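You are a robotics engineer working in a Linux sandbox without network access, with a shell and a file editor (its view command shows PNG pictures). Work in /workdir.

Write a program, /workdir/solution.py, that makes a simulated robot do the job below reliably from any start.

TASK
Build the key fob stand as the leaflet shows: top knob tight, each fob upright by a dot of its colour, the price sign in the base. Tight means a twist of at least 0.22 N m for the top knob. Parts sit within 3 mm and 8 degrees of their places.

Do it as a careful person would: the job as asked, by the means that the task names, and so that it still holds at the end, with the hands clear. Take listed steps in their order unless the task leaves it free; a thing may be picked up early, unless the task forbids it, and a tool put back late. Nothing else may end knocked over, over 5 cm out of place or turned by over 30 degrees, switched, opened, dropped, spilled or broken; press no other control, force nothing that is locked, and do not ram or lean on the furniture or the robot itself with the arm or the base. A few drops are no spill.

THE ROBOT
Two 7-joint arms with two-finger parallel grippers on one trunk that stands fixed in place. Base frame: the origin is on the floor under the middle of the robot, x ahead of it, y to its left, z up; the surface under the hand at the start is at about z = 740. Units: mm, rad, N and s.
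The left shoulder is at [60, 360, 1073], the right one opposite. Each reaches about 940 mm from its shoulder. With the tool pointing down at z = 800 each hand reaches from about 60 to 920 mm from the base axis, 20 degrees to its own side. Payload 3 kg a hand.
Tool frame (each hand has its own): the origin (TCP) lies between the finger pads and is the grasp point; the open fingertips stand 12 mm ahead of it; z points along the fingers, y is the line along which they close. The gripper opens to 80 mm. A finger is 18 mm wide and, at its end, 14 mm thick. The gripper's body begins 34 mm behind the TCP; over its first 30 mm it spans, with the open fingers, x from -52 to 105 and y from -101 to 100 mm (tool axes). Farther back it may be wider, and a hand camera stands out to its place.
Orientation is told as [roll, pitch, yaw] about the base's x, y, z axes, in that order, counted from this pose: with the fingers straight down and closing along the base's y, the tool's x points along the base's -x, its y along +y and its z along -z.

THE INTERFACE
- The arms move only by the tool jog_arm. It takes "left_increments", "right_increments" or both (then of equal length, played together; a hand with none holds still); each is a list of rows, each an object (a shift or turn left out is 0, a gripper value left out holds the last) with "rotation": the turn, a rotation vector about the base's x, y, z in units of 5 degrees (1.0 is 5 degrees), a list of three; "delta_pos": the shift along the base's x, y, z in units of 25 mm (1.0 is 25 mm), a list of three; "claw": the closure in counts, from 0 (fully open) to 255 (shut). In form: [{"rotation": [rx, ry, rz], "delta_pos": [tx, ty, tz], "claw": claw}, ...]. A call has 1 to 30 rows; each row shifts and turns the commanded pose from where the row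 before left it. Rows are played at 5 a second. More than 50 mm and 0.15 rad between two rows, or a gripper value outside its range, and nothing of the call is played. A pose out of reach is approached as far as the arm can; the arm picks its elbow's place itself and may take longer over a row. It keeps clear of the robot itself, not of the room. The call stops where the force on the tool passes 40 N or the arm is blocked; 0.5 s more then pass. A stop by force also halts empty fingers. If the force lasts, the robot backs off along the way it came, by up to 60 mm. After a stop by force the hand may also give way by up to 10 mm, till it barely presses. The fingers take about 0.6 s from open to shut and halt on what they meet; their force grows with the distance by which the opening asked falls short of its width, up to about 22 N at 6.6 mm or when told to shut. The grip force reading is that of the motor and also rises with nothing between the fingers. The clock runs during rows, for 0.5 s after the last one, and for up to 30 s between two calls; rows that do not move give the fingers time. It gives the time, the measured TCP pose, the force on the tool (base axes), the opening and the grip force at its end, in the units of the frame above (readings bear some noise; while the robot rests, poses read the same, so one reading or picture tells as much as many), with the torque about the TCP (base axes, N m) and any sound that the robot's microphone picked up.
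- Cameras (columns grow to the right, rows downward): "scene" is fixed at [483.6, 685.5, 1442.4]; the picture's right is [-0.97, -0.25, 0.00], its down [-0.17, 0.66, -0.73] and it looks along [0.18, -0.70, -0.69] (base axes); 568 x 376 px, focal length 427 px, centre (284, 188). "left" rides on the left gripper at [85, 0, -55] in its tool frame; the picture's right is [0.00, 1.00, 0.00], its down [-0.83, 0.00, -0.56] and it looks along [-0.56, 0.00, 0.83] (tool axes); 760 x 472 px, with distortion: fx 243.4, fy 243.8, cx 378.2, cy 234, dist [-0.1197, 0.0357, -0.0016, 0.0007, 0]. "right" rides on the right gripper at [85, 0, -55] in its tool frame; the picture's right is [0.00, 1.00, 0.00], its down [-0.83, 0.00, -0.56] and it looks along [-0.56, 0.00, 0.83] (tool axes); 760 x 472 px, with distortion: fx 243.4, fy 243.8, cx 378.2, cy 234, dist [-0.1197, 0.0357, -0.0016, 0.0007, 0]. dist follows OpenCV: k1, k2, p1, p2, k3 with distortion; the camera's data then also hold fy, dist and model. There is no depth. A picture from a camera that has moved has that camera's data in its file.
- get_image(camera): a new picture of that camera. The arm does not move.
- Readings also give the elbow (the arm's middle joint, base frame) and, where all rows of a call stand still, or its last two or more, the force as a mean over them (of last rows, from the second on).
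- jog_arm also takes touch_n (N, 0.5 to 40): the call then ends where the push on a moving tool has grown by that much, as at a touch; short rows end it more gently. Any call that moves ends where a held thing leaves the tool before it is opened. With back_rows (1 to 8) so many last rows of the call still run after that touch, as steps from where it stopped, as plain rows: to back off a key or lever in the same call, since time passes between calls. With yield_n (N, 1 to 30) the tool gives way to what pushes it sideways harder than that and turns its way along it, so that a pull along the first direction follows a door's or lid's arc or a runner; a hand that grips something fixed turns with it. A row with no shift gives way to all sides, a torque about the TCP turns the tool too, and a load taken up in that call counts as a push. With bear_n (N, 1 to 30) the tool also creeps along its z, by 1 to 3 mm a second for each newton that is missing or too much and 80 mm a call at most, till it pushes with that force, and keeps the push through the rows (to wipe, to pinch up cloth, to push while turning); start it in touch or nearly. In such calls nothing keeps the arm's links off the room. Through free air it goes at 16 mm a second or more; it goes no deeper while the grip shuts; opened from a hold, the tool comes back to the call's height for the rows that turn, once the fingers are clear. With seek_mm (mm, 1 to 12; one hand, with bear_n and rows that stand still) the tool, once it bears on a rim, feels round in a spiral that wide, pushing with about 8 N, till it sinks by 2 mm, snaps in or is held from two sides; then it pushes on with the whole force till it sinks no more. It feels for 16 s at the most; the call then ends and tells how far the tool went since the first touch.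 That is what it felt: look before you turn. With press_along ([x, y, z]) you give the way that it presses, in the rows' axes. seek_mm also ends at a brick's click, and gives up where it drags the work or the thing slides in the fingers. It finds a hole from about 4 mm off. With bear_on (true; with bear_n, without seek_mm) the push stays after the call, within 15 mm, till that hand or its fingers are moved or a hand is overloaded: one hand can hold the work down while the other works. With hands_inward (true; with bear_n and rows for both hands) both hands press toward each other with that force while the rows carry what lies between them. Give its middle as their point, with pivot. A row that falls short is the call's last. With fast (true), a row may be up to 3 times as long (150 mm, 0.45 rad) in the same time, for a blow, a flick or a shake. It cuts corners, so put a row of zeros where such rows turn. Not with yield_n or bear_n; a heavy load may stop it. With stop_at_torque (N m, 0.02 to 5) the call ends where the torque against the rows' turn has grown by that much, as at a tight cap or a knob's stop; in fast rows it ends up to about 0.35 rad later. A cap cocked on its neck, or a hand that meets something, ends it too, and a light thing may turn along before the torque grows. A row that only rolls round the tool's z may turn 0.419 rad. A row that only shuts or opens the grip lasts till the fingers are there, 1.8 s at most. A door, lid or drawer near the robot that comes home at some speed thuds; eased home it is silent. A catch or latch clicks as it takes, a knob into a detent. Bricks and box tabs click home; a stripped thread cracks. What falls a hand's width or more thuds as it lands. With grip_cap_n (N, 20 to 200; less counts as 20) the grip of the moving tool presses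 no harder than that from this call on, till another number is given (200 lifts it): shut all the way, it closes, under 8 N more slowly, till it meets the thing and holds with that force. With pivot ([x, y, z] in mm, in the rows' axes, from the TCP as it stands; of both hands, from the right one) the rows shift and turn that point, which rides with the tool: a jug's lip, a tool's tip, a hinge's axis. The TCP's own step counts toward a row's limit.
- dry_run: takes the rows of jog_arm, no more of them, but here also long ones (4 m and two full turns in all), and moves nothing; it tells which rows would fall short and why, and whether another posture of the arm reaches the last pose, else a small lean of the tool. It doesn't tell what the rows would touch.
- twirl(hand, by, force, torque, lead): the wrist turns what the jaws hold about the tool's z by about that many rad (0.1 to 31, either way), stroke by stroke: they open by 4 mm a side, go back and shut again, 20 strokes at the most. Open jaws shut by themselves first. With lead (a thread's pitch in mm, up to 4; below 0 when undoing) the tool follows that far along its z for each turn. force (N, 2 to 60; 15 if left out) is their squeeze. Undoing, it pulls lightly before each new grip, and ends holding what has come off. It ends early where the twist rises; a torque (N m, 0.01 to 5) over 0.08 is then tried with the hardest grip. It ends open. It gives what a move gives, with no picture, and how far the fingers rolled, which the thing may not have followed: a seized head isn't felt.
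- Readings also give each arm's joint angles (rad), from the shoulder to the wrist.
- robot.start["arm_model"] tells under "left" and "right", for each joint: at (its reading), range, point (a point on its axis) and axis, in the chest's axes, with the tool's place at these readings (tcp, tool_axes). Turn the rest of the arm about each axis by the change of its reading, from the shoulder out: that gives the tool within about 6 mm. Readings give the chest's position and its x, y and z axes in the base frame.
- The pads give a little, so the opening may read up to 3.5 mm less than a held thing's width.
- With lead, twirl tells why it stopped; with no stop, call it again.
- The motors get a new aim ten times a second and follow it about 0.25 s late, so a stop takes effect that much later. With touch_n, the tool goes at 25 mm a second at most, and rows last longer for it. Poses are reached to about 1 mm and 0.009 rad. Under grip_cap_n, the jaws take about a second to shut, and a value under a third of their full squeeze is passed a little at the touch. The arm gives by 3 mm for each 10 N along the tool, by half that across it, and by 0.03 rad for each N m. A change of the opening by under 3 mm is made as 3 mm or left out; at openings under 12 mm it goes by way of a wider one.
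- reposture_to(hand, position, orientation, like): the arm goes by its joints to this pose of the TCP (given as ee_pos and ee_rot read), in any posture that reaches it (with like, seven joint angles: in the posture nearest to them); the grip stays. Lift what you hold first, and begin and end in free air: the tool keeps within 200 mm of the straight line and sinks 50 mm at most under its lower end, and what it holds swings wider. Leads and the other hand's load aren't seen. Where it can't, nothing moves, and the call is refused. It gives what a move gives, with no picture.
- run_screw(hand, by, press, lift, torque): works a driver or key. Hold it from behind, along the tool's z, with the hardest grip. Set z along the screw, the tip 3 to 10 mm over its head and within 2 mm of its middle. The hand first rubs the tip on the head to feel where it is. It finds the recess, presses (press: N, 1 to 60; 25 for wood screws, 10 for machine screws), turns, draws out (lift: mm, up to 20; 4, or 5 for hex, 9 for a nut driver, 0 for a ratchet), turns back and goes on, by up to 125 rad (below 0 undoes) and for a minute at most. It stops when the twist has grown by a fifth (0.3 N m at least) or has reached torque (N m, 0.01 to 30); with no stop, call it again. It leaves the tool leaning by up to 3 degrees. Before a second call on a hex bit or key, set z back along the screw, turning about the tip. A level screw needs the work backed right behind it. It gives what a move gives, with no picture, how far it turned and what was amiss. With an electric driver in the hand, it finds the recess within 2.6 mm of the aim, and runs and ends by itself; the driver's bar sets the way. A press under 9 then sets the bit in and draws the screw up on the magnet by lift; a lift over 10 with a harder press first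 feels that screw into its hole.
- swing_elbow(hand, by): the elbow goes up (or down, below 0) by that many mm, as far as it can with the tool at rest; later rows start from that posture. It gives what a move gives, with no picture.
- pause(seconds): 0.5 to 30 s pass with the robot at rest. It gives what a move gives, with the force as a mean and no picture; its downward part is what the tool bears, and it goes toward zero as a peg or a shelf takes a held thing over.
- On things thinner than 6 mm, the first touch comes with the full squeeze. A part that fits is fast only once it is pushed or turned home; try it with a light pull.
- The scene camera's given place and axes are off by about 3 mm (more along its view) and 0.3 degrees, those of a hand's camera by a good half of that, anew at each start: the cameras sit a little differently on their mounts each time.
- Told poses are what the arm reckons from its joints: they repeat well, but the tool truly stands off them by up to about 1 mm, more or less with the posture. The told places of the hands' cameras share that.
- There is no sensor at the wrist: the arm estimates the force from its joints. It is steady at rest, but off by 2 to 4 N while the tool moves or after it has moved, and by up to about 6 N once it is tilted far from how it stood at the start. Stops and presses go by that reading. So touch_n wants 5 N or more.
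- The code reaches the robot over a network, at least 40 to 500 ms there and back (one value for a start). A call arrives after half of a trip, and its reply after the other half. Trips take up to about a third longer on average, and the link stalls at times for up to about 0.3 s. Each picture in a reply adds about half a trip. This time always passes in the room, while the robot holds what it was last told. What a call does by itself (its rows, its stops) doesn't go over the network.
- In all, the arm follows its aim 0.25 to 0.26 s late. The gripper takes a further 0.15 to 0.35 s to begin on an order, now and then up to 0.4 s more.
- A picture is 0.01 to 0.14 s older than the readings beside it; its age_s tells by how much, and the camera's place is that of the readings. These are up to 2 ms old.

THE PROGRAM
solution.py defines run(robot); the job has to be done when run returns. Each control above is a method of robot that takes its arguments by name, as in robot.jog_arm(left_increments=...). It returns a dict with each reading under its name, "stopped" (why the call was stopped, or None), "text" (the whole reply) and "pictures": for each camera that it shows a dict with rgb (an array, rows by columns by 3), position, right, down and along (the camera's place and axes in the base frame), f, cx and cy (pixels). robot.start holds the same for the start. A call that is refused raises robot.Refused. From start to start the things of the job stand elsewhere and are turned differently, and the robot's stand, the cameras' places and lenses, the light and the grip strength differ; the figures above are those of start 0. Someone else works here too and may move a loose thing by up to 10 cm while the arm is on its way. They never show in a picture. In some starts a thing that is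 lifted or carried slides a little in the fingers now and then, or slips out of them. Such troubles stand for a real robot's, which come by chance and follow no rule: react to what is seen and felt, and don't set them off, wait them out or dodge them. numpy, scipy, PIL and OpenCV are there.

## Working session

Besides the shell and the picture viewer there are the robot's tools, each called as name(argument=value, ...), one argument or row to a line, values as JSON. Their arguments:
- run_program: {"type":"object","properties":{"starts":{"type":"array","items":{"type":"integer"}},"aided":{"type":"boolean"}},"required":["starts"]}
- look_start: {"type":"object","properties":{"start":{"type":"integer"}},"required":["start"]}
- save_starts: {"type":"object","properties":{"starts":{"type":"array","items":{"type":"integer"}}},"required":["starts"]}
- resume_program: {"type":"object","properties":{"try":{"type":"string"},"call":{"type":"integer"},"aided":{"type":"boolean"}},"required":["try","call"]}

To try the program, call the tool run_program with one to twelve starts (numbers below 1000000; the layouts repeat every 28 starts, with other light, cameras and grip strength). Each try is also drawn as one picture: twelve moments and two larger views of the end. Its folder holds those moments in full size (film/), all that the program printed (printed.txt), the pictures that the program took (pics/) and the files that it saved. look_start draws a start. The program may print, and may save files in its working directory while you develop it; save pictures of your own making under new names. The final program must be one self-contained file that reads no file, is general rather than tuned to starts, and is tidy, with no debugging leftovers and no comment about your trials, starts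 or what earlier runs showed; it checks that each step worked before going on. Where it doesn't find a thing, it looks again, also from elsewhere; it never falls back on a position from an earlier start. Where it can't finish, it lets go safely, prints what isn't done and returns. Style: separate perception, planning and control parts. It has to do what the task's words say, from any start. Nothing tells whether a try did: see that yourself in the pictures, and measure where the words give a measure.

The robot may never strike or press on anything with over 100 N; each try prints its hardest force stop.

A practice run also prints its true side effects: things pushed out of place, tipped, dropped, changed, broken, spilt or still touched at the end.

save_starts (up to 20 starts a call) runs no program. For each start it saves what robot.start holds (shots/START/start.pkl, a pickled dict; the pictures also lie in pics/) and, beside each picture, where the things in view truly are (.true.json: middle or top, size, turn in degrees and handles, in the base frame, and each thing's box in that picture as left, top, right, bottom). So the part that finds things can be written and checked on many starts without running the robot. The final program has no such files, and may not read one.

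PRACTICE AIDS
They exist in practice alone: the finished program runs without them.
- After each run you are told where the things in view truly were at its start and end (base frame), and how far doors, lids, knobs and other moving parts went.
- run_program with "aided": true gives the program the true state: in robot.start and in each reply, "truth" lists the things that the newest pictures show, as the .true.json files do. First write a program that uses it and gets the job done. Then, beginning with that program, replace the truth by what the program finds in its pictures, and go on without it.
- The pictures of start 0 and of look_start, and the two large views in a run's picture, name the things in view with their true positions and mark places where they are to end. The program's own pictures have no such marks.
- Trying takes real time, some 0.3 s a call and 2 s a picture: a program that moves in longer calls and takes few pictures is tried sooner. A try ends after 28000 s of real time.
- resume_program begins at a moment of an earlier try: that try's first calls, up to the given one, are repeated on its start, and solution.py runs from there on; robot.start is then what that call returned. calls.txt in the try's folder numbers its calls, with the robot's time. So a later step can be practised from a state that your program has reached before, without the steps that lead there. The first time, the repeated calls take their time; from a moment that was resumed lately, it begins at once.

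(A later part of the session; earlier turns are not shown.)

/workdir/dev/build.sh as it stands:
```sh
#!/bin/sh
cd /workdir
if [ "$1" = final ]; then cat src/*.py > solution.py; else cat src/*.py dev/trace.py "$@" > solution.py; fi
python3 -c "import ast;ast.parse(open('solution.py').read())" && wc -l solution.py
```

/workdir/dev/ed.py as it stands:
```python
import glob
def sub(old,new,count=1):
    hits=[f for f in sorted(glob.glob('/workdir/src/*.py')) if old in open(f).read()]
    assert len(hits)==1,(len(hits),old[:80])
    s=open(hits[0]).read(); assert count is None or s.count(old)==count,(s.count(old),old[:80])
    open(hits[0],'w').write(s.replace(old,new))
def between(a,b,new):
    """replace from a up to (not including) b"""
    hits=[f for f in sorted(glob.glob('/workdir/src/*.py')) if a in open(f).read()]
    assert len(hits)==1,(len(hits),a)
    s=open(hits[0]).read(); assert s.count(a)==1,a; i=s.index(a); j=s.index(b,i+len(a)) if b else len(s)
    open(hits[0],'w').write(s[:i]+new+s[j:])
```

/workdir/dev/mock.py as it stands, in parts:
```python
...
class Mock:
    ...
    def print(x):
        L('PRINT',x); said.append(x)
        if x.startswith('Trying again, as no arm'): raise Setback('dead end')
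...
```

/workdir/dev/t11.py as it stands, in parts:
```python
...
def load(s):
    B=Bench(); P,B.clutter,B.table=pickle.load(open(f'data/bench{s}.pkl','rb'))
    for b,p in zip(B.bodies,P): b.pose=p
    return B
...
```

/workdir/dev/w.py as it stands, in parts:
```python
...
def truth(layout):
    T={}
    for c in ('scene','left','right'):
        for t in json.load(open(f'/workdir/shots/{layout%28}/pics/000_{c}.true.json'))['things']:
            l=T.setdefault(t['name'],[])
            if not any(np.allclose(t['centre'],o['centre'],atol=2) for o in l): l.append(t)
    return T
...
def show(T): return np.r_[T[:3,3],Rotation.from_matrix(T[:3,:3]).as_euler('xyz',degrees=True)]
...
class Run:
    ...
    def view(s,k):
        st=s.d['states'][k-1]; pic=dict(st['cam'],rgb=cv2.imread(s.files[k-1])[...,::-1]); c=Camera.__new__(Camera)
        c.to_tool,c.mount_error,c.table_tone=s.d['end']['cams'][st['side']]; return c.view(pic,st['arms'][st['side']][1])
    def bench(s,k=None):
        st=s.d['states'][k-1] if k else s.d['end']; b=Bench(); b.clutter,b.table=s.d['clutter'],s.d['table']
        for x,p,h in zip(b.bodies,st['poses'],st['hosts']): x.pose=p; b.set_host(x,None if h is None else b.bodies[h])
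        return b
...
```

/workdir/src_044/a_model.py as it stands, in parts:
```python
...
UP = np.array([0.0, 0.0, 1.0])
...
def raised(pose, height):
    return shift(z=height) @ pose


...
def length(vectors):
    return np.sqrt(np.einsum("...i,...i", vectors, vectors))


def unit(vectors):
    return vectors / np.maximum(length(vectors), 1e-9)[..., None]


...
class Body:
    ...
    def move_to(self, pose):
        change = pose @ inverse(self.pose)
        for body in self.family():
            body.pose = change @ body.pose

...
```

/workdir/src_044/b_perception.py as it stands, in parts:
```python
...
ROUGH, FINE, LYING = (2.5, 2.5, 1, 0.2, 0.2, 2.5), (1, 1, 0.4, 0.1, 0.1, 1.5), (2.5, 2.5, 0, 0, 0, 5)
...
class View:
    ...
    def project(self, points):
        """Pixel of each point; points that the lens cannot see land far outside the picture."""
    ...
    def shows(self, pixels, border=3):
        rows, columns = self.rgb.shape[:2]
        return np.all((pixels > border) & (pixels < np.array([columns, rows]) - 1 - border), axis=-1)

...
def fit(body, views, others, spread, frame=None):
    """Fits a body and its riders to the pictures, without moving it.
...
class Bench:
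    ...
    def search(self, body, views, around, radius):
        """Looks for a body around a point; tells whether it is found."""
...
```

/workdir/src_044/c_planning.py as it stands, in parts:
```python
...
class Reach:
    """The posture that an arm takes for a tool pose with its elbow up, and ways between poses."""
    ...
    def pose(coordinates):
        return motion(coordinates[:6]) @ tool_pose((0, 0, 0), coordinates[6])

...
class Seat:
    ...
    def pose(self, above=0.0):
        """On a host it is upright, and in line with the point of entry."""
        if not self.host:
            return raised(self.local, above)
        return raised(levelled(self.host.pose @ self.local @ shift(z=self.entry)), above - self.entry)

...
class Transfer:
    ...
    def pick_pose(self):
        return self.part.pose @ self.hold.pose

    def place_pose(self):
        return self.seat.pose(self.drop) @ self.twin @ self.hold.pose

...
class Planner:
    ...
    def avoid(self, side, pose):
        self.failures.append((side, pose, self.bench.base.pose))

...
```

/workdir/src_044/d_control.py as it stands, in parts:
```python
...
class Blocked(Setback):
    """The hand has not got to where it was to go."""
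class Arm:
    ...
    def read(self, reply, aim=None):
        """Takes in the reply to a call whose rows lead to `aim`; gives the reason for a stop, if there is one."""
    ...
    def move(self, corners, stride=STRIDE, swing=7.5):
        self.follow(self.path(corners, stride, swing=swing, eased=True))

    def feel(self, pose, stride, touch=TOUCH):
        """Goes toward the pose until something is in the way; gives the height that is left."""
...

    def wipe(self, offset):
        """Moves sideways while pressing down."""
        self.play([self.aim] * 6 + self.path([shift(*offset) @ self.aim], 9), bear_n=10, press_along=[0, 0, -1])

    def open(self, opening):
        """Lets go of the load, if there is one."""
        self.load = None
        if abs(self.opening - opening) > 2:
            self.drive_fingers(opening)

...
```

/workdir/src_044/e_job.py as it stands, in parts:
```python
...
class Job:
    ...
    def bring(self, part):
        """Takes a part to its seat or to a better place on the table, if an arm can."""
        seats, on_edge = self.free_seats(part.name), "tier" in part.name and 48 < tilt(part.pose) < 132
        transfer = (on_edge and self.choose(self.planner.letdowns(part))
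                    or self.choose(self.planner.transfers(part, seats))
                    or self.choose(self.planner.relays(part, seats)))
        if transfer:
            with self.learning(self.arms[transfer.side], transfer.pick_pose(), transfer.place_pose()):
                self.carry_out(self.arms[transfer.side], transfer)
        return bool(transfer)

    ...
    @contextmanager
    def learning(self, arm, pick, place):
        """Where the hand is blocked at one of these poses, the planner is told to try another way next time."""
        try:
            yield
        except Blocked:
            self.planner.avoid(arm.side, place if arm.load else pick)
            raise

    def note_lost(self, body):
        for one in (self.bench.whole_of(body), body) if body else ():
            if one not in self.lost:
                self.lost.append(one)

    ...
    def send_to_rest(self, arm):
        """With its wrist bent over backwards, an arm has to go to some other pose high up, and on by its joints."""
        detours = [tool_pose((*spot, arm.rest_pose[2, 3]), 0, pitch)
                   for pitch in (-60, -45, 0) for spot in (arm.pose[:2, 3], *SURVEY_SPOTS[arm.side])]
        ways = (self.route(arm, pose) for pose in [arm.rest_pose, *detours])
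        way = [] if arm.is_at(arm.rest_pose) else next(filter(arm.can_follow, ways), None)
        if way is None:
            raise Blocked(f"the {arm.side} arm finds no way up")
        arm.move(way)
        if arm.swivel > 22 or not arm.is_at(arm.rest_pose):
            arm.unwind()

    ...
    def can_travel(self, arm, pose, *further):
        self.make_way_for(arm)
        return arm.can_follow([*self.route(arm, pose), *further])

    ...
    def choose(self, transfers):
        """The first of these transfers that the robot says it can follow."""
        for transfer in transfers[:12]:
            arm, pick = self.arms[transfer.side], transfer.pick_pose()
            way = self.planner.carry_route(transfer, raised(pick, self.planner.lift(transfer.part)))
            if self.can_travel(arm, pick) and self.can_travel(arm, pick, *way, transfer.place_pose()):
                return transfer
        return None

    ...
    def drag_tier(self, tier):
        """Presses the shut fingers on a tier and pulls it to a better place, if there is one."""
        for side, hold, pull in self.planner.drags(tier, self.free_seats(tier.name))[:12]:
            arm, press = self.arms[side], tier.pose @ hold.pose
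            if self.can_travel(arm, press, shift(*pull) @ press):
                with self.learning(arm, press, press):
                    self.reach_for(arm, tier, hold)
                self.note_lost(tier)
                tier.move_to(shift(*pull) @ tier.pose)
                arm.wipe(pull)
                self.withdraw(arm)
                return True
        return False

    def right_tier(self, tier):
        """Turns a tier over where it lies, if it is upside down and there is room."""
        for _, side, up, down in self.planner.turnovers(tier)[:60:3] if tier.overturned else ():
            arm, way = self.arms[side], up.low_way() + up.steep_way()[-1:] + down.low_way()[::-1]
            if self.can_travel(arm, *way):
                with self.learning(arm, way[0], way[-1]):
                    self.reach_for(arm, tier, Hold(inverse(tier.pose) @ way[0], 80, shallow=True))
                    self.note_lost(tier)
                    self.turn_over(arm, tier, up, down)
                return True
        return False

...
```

```bash
cd /workdir && awk '($1>=283 && $1<=305 && $1~/^[0-9]/) && !/ fit | pic /' runs/044_start108/log.txt | sed -E 's/ +/ /g; s/ F \[[^]]*\] Tz [-0-9.]+//' | cut -c1-260; awk '($1>=468 && $1<=470 && $1~/^[0-9]/)' runs/044_start111/log.txt | sed -E 's/ +/ /g; s/ F \[[^]]*\] Tz [-0-9.]+//' | cut -c1-220; python3 -c "
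import pickle
s=pickle.load(open('shots/0/start.pkl','rb')); print(s['arm_model']['left']['range'])"
```

```text
 284 726 jog l 15 [ 389.2 539.7 1080.1] [-0.1 -0.1 -0.3] w 42.0 q [-0.983 -0.602 0.436 2.574 0.271 1.138 -0.737] 
 285 727 rep l 0 [ 389.5 540.9 1079.8] [ 0.2 0. -0.2] w 42.0 q [-0.45 -0.543 -0.045 2.581 -0.03 1.101 -0.48 ] 
 287 727 = choose -> T(left blue fob c11.2 pick[695.6 -54.4 783.4 0. -26.8 3.4] place[665.9 270.2 826.6 0. -27. -50.6] drop0)
 288 733 jog l 20 [695.6 -56.3 835.4] [ -0.4 -26.7 3.7] w 42.0 q [ 0.368 0.855 0.278 1.525 -0.942 0.565 1.337] 
 289 734 jog l 1 [695.3 -53.9 834.1] [ 0.1 -26.9 3.4] w 42.0 q [ 0.372 0.852 0.272 1.531 -0.949 0.567 1.34 ] 
 291 735 jog l 1 [695. -52.6 834.5] [ 0.1 -26.9 2.9] w 42.0 q [ 0.368 0.848 0.272 1.539 -0.951 0.559 1.335] 
 292 738 jog l 11 {'touch_n': 9} [695.4 -53. 781.1] [ 0.1 -26.9 2.9] w 42.0 q [ 0.407 0.956 0.218 1.478 -0.991 0.504 1.386] 
 292 738 = feel [695.1 -52.8 780.8 0. -27. 3.2] -> 0.34
 293 740 jog l 1 [695.3 -52.6 780.9] [ 0.1 -26.9 3.5] w 27.0 q [ 0.408 0.956 0.216 1.478 -0.988 0.508 1.395] 
 294 742 jog l 6 [695.3 -52.1 797.2] [ 0.1 -26.9 2.9] w 27.0 q [ 0.398 0.92 0.229 1.501 -0.976 0.517 1.37 ] 
 295 748 jog l 23 [663.4 269.6 852.1] [ 0.7 -27.6 -50.7] w 27.0 q [-0.244 0.794 0.307 1.52 -2.843 -0.571 1.974] 
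 296 749 jog l 1 [663.4 269.6 852. ] [ 0.6 -27.6 -50.6] w 27.0 q [-0.243 0.794 0.307 1.52 -2.843 -0.571 1.974] 
 298 750 jog l 1 [663.4 269.8 850.9] [ 0.6 -27.6 -50.6] w 27.0 q [-0.243 0.796 0.307 1.52 -2.841 -0.569 1.972] 
 299 752 jog l 1 [663.4 269.8 851. ] [ 0.6 -27.6 -50.6] w 27.0 q [-0.243 0.796 0.307 1.52 -2.841 -0.569 1.972] 
 300 754 jog l 10 {'touch_n': 6.0} [665.2 270.4 825.1] [ 0.2 -27. -51. ] w 27.0 q [-0.199 0.85 0.236 1.489 -2.758 -0.567 1.887] stopped in row 10 (left hand): the force on the tool changed by as much as was asked; the commanded pose now l 
 301 755 jog l 1 [665.2 270.1 827.6] [ 0.2 -27.1 -51. ] w 27.0 q [-0.197 0.843 0.236 1.492 -2.758 -0.571 1.888] 
 302 757 jog l 2 {'touch_n': 6.0} [665.1 269.7 825. ] [ -0.3 -27.4 -50.8] w 27.0 q [-0.204 0.852 0.239 1.489 -2.747 -0.571 1.878] stopped in row 2 (left hand): the force on the tool changed by as much as was asked; the commanded pose now li 
 302 757 = feel [664.9 270.1 821.7 -0.1 -27.3 -50.8] -> 3.33
 303 758 jog l 1 [665.1 269.7 825. ] [ -0.3 -27.4 -50.8] w 42.0 q [-0.204 0.852 0.239 1.489 -2.747 -0.571 1.876] 
 304 760 jog l 8 [663.4 269.5 846.1] [ 0.5 -27.5 -51.1] w 42.0 q [-0.255 0.813 0.328 1.508 -2.873 -0.571 1.984] 
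 304 760 PRINT Trying again, as the left arm has not got to its aim (out of reach).
 305 760 dry 11 left hand would fall short: row 1, 2, 3, 4, 5, 6, 7, 8, 9, 10, 11 (row 1: joint 5, 6 at its end (1 is at the shoulder); short by 11.0 mm and 0.017 rad; another posture of the arm reaches the last pose)
 469 1092 jog r 22 [ 389.5 -538.9 1079.5] [ 0.1 -0.2 0. ] w 64.3 q [ 1.953 0.674 -2.525 2.567 0.405 1.18 -0.845] 
 469 1092 REFUSED reposture_to it found no way there; nothing moved
 469 1092 PRINT On the way out, the robot refuses reposture_to (it found no way there; nothing moved).
 470 1098 rep r 0 [ 389.9 -539.7 1080.5] [ 0. -0.1 0. ] w 64.3 q [-0.443 -0.545 -0.052 2.58 -0.028 1.103 -0.475] 
 470 1098 PRINT The key fob stand is built.
[[-2.86234, 2.86234], [-1.72788, 1.72788], [-2.86234, 2.86234], [0.10472, 3.03687], [-2.86234, 2.86234], [-0.57596, 3.12414], [-3.64774, 2.07694]]
```

```bash
cd /workdir && awk '($1>=305 && $1<=320 && $1~/^[0-9]/)' runs/044_start108/log.txt | sed -E 's/ +/ /g; s/left hand would fall short//; s/\(1 is at the shoulder\)//; s/another posture.*//' | cut -c1-140; cat > tmp/q.py <<'EOF'
import glob,re,numpy as np
for f in sorted(glob.glob('/workdir/runs/0[234]*/log.txt')):
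    prev=False; last=None; out=[]
    for l in open(f):
        m=re.search(r'^\s*(\d+)\s+\d+\s+(\w+) ([lr]) .*?(\[[^]]*\]) (\[[^]]*\]) F.* q \[([^]]*)\]',l)
        if not m: continue
        q=np.array(m[6].split(),float); b=abs(q[4])>1.57 and q[5]<0
        if b and not prev: print(f[14:-8],m[1],m[3],'from',last,'to',np.array(m[4][1:-1].split(),float).round(),np.array(m[5][1:-1].split(),float).round()[1:],q[[2,4,5]].round(2))
        prev=b; last=(np.array(m[4][1:-1].split(),float).round().tolist(),np.array(m[5][1:-1].split(),float).round()[1:].tolist(),q[[2,4,5]].round(2).tolist())
EOF
python3 tmp/q.py; ls -d runs/0[234]* | wc -l
```

```text
 305 760 dry 11 : row 1, 2, 3, 4, 5, 6, 7, 8, 9, 10, 11 (row 1: joint 5, 6 at its end ; short by 11.0 mm and 0.017 rad; 
 306 760 dry 11 : row 1, 2 (row 1: joint 5, 6 at its end ; short by 23.0 mm and 0.0 rad; 
 307 760 dry 11 : row 1, 2, 9 (row 1: joint 5, 6 at its end ; short by 11.0 mm and 0.017 rad; 
 308 760 dry 12 : row 1, 2, 3 (row 1: joint 5, 6 at its end ; short by 37.0 mm and 0.0 rad; 
 309 760 dry 11 : row 1, 2 (row 1: joint 5, 6 at its end ; short by 11.0 mm and 0.017 rad; 
 310 760 dry 11 : row 1, 2 (row 1: joint 5, 6 at its end ; short by 11.0 mm and 0.017 rad; 
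 311 760 dry 10 : row 1, 2 (row 1: joint 5, 6 at its end ; short by 23.0 mm and 0.0 rad; 
 312 760 dry 10 : row 1, 2, 9, 10 (row 1: joint 5, 6 at its end ; short by 11.0 mm and 0.017 rad; 
 313 760 dry 11 : row 1, 2, 3, 10, 11 (row 1: joint 5, 6 at its end ; short by 37.0 mm and 0.0 rad; 
 314 760 dry 10 : row 1, 2 (row 1: joint 5, 6 at its end ; short by 11.0 mm and 0.017 rad; 
 315 760 dry 10 : row 1, 2 (row 1: joint 5, 6 at its end ; short by 11.0 mm and 0.017 rad; 
 316 760 dry 9 : row 1, 2, 3, 4, 5, 6, 7, 8, 9 (row 1: joint 5, 6 at its end ; short by 37.0 mm and 0.0 rad; 
 317 760 dry 9 : row 1, 2, 3, 4, 5, 6, 7, 8, 9 (row 1: joint 5, 6 at its end ; short by 11.0 mm and 0.017 rad; 
 318 760 dry 10 : row 1, 2, 3, 4, 5, 6, 7, 8, 9, 10 (row 1: joint 5, 6 at its end ; short by 38.0 mm and 0.0 rad; 
 319 760 dry 9 : row 1, 2, 3, 4, 5, 6, 7, 8, 9 (row 1: joint 5, 6 at its end ; short by 11.0 mm and 0.017 rad; 
 320 760 dry 9 : row 1, 2, 3, 4, 5, 6, 7, 8, 9 (row 1: joint 5, 6 at its end ; short by 11.0 mm and 0.017 rad; 
 320 760 PRINT Trying again, as the left arm finds no way up.
028_start70 427 l from ([820.0, 6.0, 794.0], [-27.0, 12.0], [0.32, -0.88, 0.74]) to [610. 366. 812.] [-27. -28.] [ 0.04 -2.11 -0.34]
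028_start76 358 r from ([611.0, -324.0, 833.0], [-24.0, 3.0], [-0.16, 1.22, -0.02]) to [ 611. -324.  782.] [-24.   3.] [ 0.    1.81 -0.08]
029_start70 10 l from None to [ 540.  470. 1080.] [-45.  -0.] [-0.23 -2.2  -0.4 ]
030_start70 31 l from None to [538. 422. 905.] [-18. -19.] [-0.16 -2.58 -0.57]
041_start96 356 r from ([709.0, -171.0, 896.0], [-27.0, 116.0], [0.2, 0.38, 1.08]) to [ 459. -389.  882.] [-27. -11.] [ 0.5  -2.17 -0.03]
044_start105 324 r from ([623.0, -318.0, 834.0], [-27.0, -6.0], [-0.23, 1.34, -0.09]) to [ 624. -318.  783.] [-27.  -6.] [-0.28  1.96 -0.04]
044_start108 295 l from ([695.0, -52.0, 797.0], [-27.0, 3.0], [0.23, -0.98, 0.52]) to [663. 270. 852.] [-28. -51.] [ 0.31 -2.84 -0.57]
044_start110 292 r from ([667.0, -103.0, 897.0], [-24.0, 27.0], [-0.52, 0.84, 0.3]) to [ 572. -377.  834.] [-27. -12.] [-0.37  2.   -0.06]
044_start115 425 r from ([604.0, 170.0, 761.0], [50.0, 160.0], [0.53, -1.65, 1.16]) to [ 650. -148.  843.] [-40.  57.] [ 0.23 -2.05 -0.46]
86
```

```bash
cd /workdir && cat > tmp/e1.py <<'EOF'
exec(open('/workdir/dev/ed.py').read())
between('''    def learning(self, arm, pick, place):''','''    def note_lost''','''    def learning(self, arm, part, pick, place):
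        """Where the hand is blocked at one of these poses, the planner is told to try another way next time."""
        try:
            yield
        except Setback as setback:
            if isinstance(setback, Blocked):
                self.planner.avoid(arm.side, place if arm.load else pick)
            setback.lost = setback.lost or part
            raise

''')
sub("self.learning(self.arms[transfer.side], transfer.pick_pose()","self.learning(self.arms[transfer.side], part, transfer.pick_pose()")
sub("self.learning(arm, press, press)","self.learning(arm, tier, press, press)")
sub("self.learning(arm, way[0], way[-1])","self.learning(arm, tier, way[0], way[-1])")
sub('''            arm, pick = self.arms[transfer.side], transfer.pick_pose()
''','''            arm, pick, place = self.arms[transfer.side], transfer.pick_pose(), transfer.place_pose()
''')
sub("self.can_travel(arm, pick, *way, transfer.place_pose())","self.can_travel(arm, pick, *way, place, raised(place, 55))")
sub('''        if way is None:
            raise Blocked(f"the {arm.side} arm finds no way up")
        arm.move(way)
''','''        if way is None:
            arm.struggle_up()
        else:
            arm.move(way)
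''')
sub('''    def wipe(self, offset):''','''    def struggle_up(self):
        """Feels its way up as well as a wrist at its limit allows; leaning outward eases the wrist."""
        position = np.r_[self.pose[:2, 3], self.rest_pose[2, 3]]
        coordinates = Reach(self.shoulder).coordinates(self.pose)
        coordinates[:6] = np.r_[position, 55 * unit(np.cross(position - self.shoulder, UP))]
        if self.feel(Reach.pose(coordinates), 8, 15) < -40:
            raise Blocked(f"the {self.side} arm finds no way up")

    def wipe(self, offset):''')
EOF
python3 tmp/e1.py; python3 - <<'EOF'
exec(open('/workdir/dev/w.py').read())
T=truth(110); print([(k,v[0]['centre']) for k,v in T.items() if 'sign' in k or 'holder' in k])
EOF
grep "holder" runs/044_start110/log.txt | head -4 | cut -c1-200; grep -h "refine holder" runs/04[14]*/log.txt | sed -E 's/.* d /d /' | tr '\n' ';' | sed -E 's/ +/ /g'
python3 dev/mkresume.py 044_start108 51 "f=min(b.fobs,key=lambda f:length(f.middle-(664,269,840))); job.note_lost(f)" "_S['n']>75"
```

```text
[]
 470  1188  fit refine holder pic 78 [ 773.2 -473.9  739.1    0.     0.   166.5] d [ 1.92 -0.95 -0.88 -0.01  0.   -0.39] sup 0.35 pres 0.70
 470  1188  PRINT Trying again, as the holder is not where it was.
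 470  1188  > find holder
 477  1197   search holder pic 80 2 True [ 769.8 -482.   747. ] z [-0.0, 0.0, 1.0] xz -0.00 None
d [ 0.97 -0.28 -0.71 0.1 0.16 -0.74] sup 0.86 pres 0.86;d [ 1.55 0.81 -0.85 -0.07 -0.16 -0.19] sup 0.85 pres 0.93;d [ 2.47 -0.88 -1.37 0.06 -0.01 0.68] sup 0.31 pres 0.66;d [ 1.17 0.55 -0.55 -0.01 -0.07 -0.03] sup 0.82 pres 0.82;d [-2.6 1.42 -0.44 0.19 -0.13 -0.17] sup 0.84 pres 0.91;d [ 1.22 2.48 -0.34 -0.15 0.18 -0.34] sup 0.87 pres 0.80;d [-0.68 1.72 -0.11 -0.04 -0.05 -0.35] sup 0.79 pres 0.87;d [ 0.01 1.21 -0.82 -0. -0.04 -0.13] sup 0.78 pres 0.92;d [ 2.38 1.26 -1.61 -0.1 -0.09 -0.37] sup 0.85 pres 0.91;d [ 1.88 -0.44 -1.01 0.04 -0.1 -0.25] sup 0.86 pres 0.85;d [ 1.36 1.07 -0.29 0.15 -0.13 -1.03] sup 0.84 pres 0.91;d [ 0.37 0.95 -0.26 0.04 -0.08 0.04] sup 0.84 pres 0.91;d [ 1.83 1.04 -0.75 0.02 0.05 -0.16] sup 0.85 pres 0.87;d [-0.3 2.05 -0.32 0.17 -0.17 -0.06] sup 0.84 pres 0.85;d [ 1.07 0.41 -0.57 -0.03 -0.1 0.05] sup 0.88 pres 0.92;d [ 1.92 -0.95 -0.88 -0.01 0. -0.39] sup 0.35 pres 0.70;d [ 0.43 -0.37 -0.25 0.1 -0.08 0.48] sup 0.83 pres 0.90;d [-0.28 1.36 -0.81 -0.04 -0.21 -0.47] sup 0.84 pres 0.92;d [-0.28 0.62 -0.32 -0.11 -0.02 -1.08] sup 0.88 pres 0.92;d [ 2.02 -0.21 -0.8 0.08 -0.11 -0.62] sup 0.86 pres 0.91;d [-0.77 1.32 -0.12 0.14 0.05 -0.07] sup 0.84 pres 0.87;d [-0.46 1.15 -0.56 -0.06 -0.1 -0.38] sup 0.82 pres 0.93;2469 solution.py
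```

resume_program(
  try="044_start108",
  call=304,
)

```text
start 108: the program ran to its end; ended at 908 s after 82 calls; force stops 0; side effects: none; picture: runs/045_start108/film.png
truly, at the start (base frame, mm): stand base middle [776.0, 188.0, 847.0], turned -87.0 degrees; short sleeve middle [625.0, 301.0, 750.0], turned -37.0 degrees; long sleeve middle [828.0, 301.0, 767.0], turned -92.0 degrees; orange sleeve middle [612.0, 229.0, 762.0], turned 55.0 degrees; large tier middle [791.0, 462.0, 755.0], turned -62.0 degrees; small tier middle [875.0, 33.0, 755.0], turned -76.0 degrees; red key fob middle [651.0, 6.0, 778.0], turned -86.0 degrees; blue key fob middle [655.0, -56.0, 778.0], turned -86.0 degrees; red key fob middle [691.0, 8.0, 778.0], turned -86.0 degrees; blue key fob middle [695.0, -54.0, 778.0], turned -86.0 degrees; red key fob middle [731.0, 11.0, 778.0], turned -86.0 degrees; blue key fob middle [735.0, -51.0, 778.0], turned -86.0 degrees; red key fob middle [771.0, 14.0, 778.0], turned -86.0 degrees; blue key fob middle [775.0, -48.0, 778.0], turned -86.0 degrees; green key fob middle [659.0, -118.0, 778.0], turned -86.0 degrees; green key fob middle [699.0, -115.0, 778.0], turned -86.0 degrees
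truly, at the end (base frame, mm): stand base middle [741.0, 209.0, 847.0], turned 84.0 degrees; long sleeve middle [711.0, 212.0, 841.0], turned 95.0 degrees; orange sleeve middle [712.0, 212.0, 920.0], turned -133.0 degrees; large tier middle [712.0, 212.0, 799.0], turned 84.0 degrees; small tier middle [711.0, 212.0, 883.0], turned 174.0 degrees; red key fob middle [704.0, 136.0, 822.0], turned -6.0 degrees; blue key fob middle [664.0, 271.0, 822.0], turned -141.0 degrees; red key fob middle [787.0, 204.0, 822.0], turned 84.0 degrees; blue key fob middle [770.0, 260.0, 822.0], turned 129.0 degrees; red key fob middle [719.0, 288.0, 822.0], turned 174.0 degrees; blue key fob middle [759.0, 153.0, 822.0], turned 39.0 degrees; red key fob middle [636.0, 219.0, 822.0], turned -96.0 degrees; blue key fob middle [652.0, 163.0, 822.0], turned -51.0 degrees; green key fob middle [659.0, -118.0, 778.0], turned -86.0 degrees; green key fob middle [699.0, -115.0, 778.0], turned -86.0 degrees; green key fob middle [739.0, -113.0, 778.0], turned -86.0 degrees
[80] practice step done
[82] Not done: green fob not in place, green fob not in place, green fob not in place, green fob not in place, sign
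calls 82 pics 11 sim 907.9 real 972 heard []
```

```bash
cd /workdir && dev/lg 045_start108 15 22 q | cut -c1-200; grep "refine holder.*sup 0.3\|search holder" runs/0[234]*/log.txt | cut -c1-190; cat > tmp/v.py <<'EOF'
exec(open('/workdir/dev/w.py').read())
R=Run('044_start110'); B0=R.bench(10); B1=R.bench(81); print(show(B0.holder.pose),show(B1.holder.pose))
for k in range(1,81):
    v=R.view(k); B=R.bench(max(k,10)); p=v.project(B0.holder.middle)
    if not v.shows(p,30) or length(v.origin-B0.holder.middle)>480: continue
    o=[]
    for P in (B0.holder.pose,B1.holder.pose):
        B.holder.move_to(P); q,s=fit(B.holder,[v],B.bodies,ROUGH); o+=[show(q)[[0,1,5]].round(),round(s,2)]
    print(k,*o)
EOF
python3 tmp/v.py
```

```text
15 dry 9 left hand would fall short: row 1, 2, 3, 4, 5, 6, 7, 8, 9 (row 1: joint 5, 6 at its end (1 is at the shoulder); short by 20.0 mm and 0.0 rad; another posture of 
16 dry 9 left hand would fall short: row 1, 2, 3, 4, 5, 6, 7, 8, 9 (row 1: joint 5, 6 at its end (1 is at the shoulder); short by 20.0 mm and 0.0 rad; another posture of 
17 jog l 30 {t15} [663.7 269.7 1080.6] [43.6 -37.4 -66.2] F [-4.3 0.8 -0.8] Tz -0.23 w 42.0 q [-0.55 0.108 0.593 2.028 -2.473 -0.093 1.628] 
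17 = feel [663.6 269.4 1080. 44. -37.2 -66.4] -> 0.60
18 rep l 0 [390. 540.2 1080.] [0.1 -0.3 -0.2] F [-0.6 -1.3 0.7] Tz -0.17 w 42.0 q [-0.442 -0.545 -0.054 2.583 -0.03 1.098 -0.476] 
19 dry 8 every row is in reach
20 jog l 12 [633.8 273.5 919.2] [0. 0.5 -8.3] F [-2.5 -0.4 -0.2] Tz -0.13 w 42.0 q [-0.115 0.307 0.272 2.091 -0.117 0.766 0.084] 
21 jog l 1 [633.8 273.8 919.3] [0. 0.5 -8.3] F [-2.4 -0.4 -0.2] Tz -0.14 w 80.0 q [-0.117 0.307 0.272 2.093 -0.117 0.764 0.084] 
22 pic 1 left
runs/020_start47/log.txt: 506  1235  fit refine holder pic 88 [ 683.8 -381.8  739.3   -0.    -0.   167.5] d [-0.87 -4.69 -0.75  0.03  0.   -0.59] sup 0.32 pres 0.62
runs/020_start47/log.txt: 514  1250   search holder pic 90 2 True [ 683.1 -391.   747. ] z [-0.0, 0.0, 1.0] xz 0.00 None
runs/028_start68/log.txt: 436  1106  fit refine holder pic 71 [ 674.6 -419.1  738.6    0.     0.   167.8] d [ 2.69 -0.71 -1.43 -0.02 -0.   -1.91] sup 0.31 pres 0.66
runs/028_start68/log.txt: 443  1117   search holder pic 73 2 True [ 671. -428.  747.] z [-0.0, 0.0, 1.0] xz 0.00 None
runs/041_start92/log.txt: 549  1360  fit refine holder pic 86 [ 807.1 -308.9  738.6   -0.1   -0.   172.9] d [ 2.47 -0.88 -1.37  0.06 -0.01  0.68] sup 0.31 pres 0.66
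runs/041_start92/log.txt: 556  1369   search holder pic 88 2 True [ 804.  -318.3  747. ] z [-0.0, 0.0, 1.0] xz 0.00 None
runs/044_start110/log.txt: 470  1188  fit refine holder pic 78 [ 773.2 -473.9  739.1    0.     0.   166.5] d [ 1.92 -0.95 -0.88 -0.01  0.   -0.39] sup 0.35 pres 0.70
runs/044_start110/log.txt: 477  1197   search holder pic 80 2 True [ 769.8 -482.   747. ] z [-0.0, 0.0, 1.0] xz -0.00 None
[ 771.26 -472.92  740.      0.      0.    166.88] [ 769.82 -482.02  740.      0.      0.    166.82]
7 [ 770. -481.  168.] 0.67 [ 770. -482.  168.] 0.62
13 [ 771. -476.  166.] 0.61 [ 769. -482.  167.] 0.86
14 [ 768. -480.  168.] 0.76 [ 769. -482.  168.] 0.74
16 [ 769. -480.  168.] 0.83 [ 769. -482.  167.] 0.77
23 [ 768. -480.  169.] 0.82 [ 769. -482.  169.] 0.78
25 [ 770. -483.  168.] 0.74 [ 770. -483.  168.] 0.75
36 [ 772. -471.  167.] 0.0 [ 770. -483.  167.] 0.77
43 [ 769. -480.  168.] 0.88 [ 769. -481.  167.] 0.89
50 [ 772. -473.  167.] 0.53 [ 770. -483.  167.] 0.87
57 [ 771. -473.  167.] 0.4 [ 769. -482.  167.] 0.9
64 [ 772. -473.  167.] 0.18 [ 770. -483.  167.] 0.82
74 [ 769. -480.  169.] 0.87 [ 770. -481.  168.] 0.87
78 [ 773. -474.  166.] 0.35 [ 770. -482.  167.] 0.85
79 [ 772. -473.  167.] 0.4 [ 770. -482.  167.] 0.83
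80 [ 772. -479.  167.] 0.71 [ 772. -480.  167.] 0.71
```

```bash
cd /workdir && dev/build.sh final && rm -rf src_046 && cp -r src src_046 && awk 'length>120' solution.py; sed -n 1,30p solution.py; python3 - <<'EOF'
import ast,re,collections
s=open('/workdir/solution.py').read(); t=ast.parse(s)
words=collections.Counter(re.findall(r'\w+',s))
names=set()
for n in ast.walk(t):
    if isinstance(n,(ast.FunctionDef,ast.ClassDef)): names.add(n.name)
    if isinstance(n,ast.Name) and isinstance(n.ctx,ast.Store): names.add(n.id)
    if isinstance(n,ast.Attribute) and isinstance(n.ctx,ast.Store): names.add(n.attr)
    if isinstance(n,ast.alias): names.add(n.asname or n.name)
print([n for n in names if words[n]<2])
for f in ast.walk(t):
    if isinstance(f,ast.FunctionDef):
        st={n.id for n in ast.walk(f) if isinstance(n,ast.Name) and isinstance(n.ctx,ast.Store)}|{a.arg for a in f.args.args}
        ld={n.id for n in ast.walk(f) if isinstance(n,ast.Name) and isinstance(n.ctx,ast.Load)}
        if st-ld-{'_','self'}: print(f.name,st-ld-{'_','self'})
EOF
grep -n -i "print(\|open(\"\|pickle\|debug\|trial\|seed" solution.py | cut -c1-150
```

```text
2349 solution.py
"""Builds the key fob stand of the leaflet with two arms and their hand cameras.

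Sections: geometry, model of the parts, perception, planning, control, the job.
Lengths are in mm, angles in degrees, poses are 4 x 4 matrices in the base frame.
"""
import itertools
from contextlib import contextmanager
from dataclasses import dataclass, field, replace
from functools import cached_property, lru_cache

import cv2
import numpy as np
from scipy import ndimage
from scipy.spatial.transform import Rotation

# =============================================================================
# Geometry
# =============================================================================

UP = np.array([0.0, 0.0, 1.0])


def shift(x=0.0, y=0.0, z=0.0):
    pose = np.eye(4)
    pose[:3, 3] = x, y, z
    return pose


def turn(axis, angle):
    i, j = {"x": (1, 2), "y": (2, 0), "z": (0, 1)}[axis]
['run']
757:        """The poses near this point that explain most, found by trial from many attitudes."""
772:            trials = np.array([poses] + [jolted(poses, size, 3 * size) for _ in range(240 // count)])
773:            best = self.scores(trials.reshape(-1, 4, 4))[0].reshape(-1, count).argmax(0)
774:            poses = trials[best, np.arange(count)]
794:        trial = replace(self.part, pose=pose, riders=[])
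795:        pose, support = fit(trial, self.views, self.others, spread, shift(*trial.middle))
796:        score, whole = self.scores((pose @ shift(z=trial.height / 2))[None])
983:        trial, floor, host = replace(part, pose=pose), TABLE_Z, None
985:            depth = Scene([other]).cast(trial.middle, -UP[None])[0][0]
986:            if other.symmetry and not other.flat and depth < 40 and trial.middle[2] - depth > floor:
987:                floor, host = trial.middle[2] - depth, other
988:        height = trial.surface(4)[:, 2].min() - floor
989:        on_post = length((trial.middle - self.base.middle)[:2]) < 8
1951:                print(f"Trying again, as {setback}.")
2338:                print(f"On the way out, {setback}.")
2346:        print(f"Stopped, as {setback}.")
2349:    print("Not done: " + ", ".join(undone) + "." if undone else "The key fob stand is built.")
```

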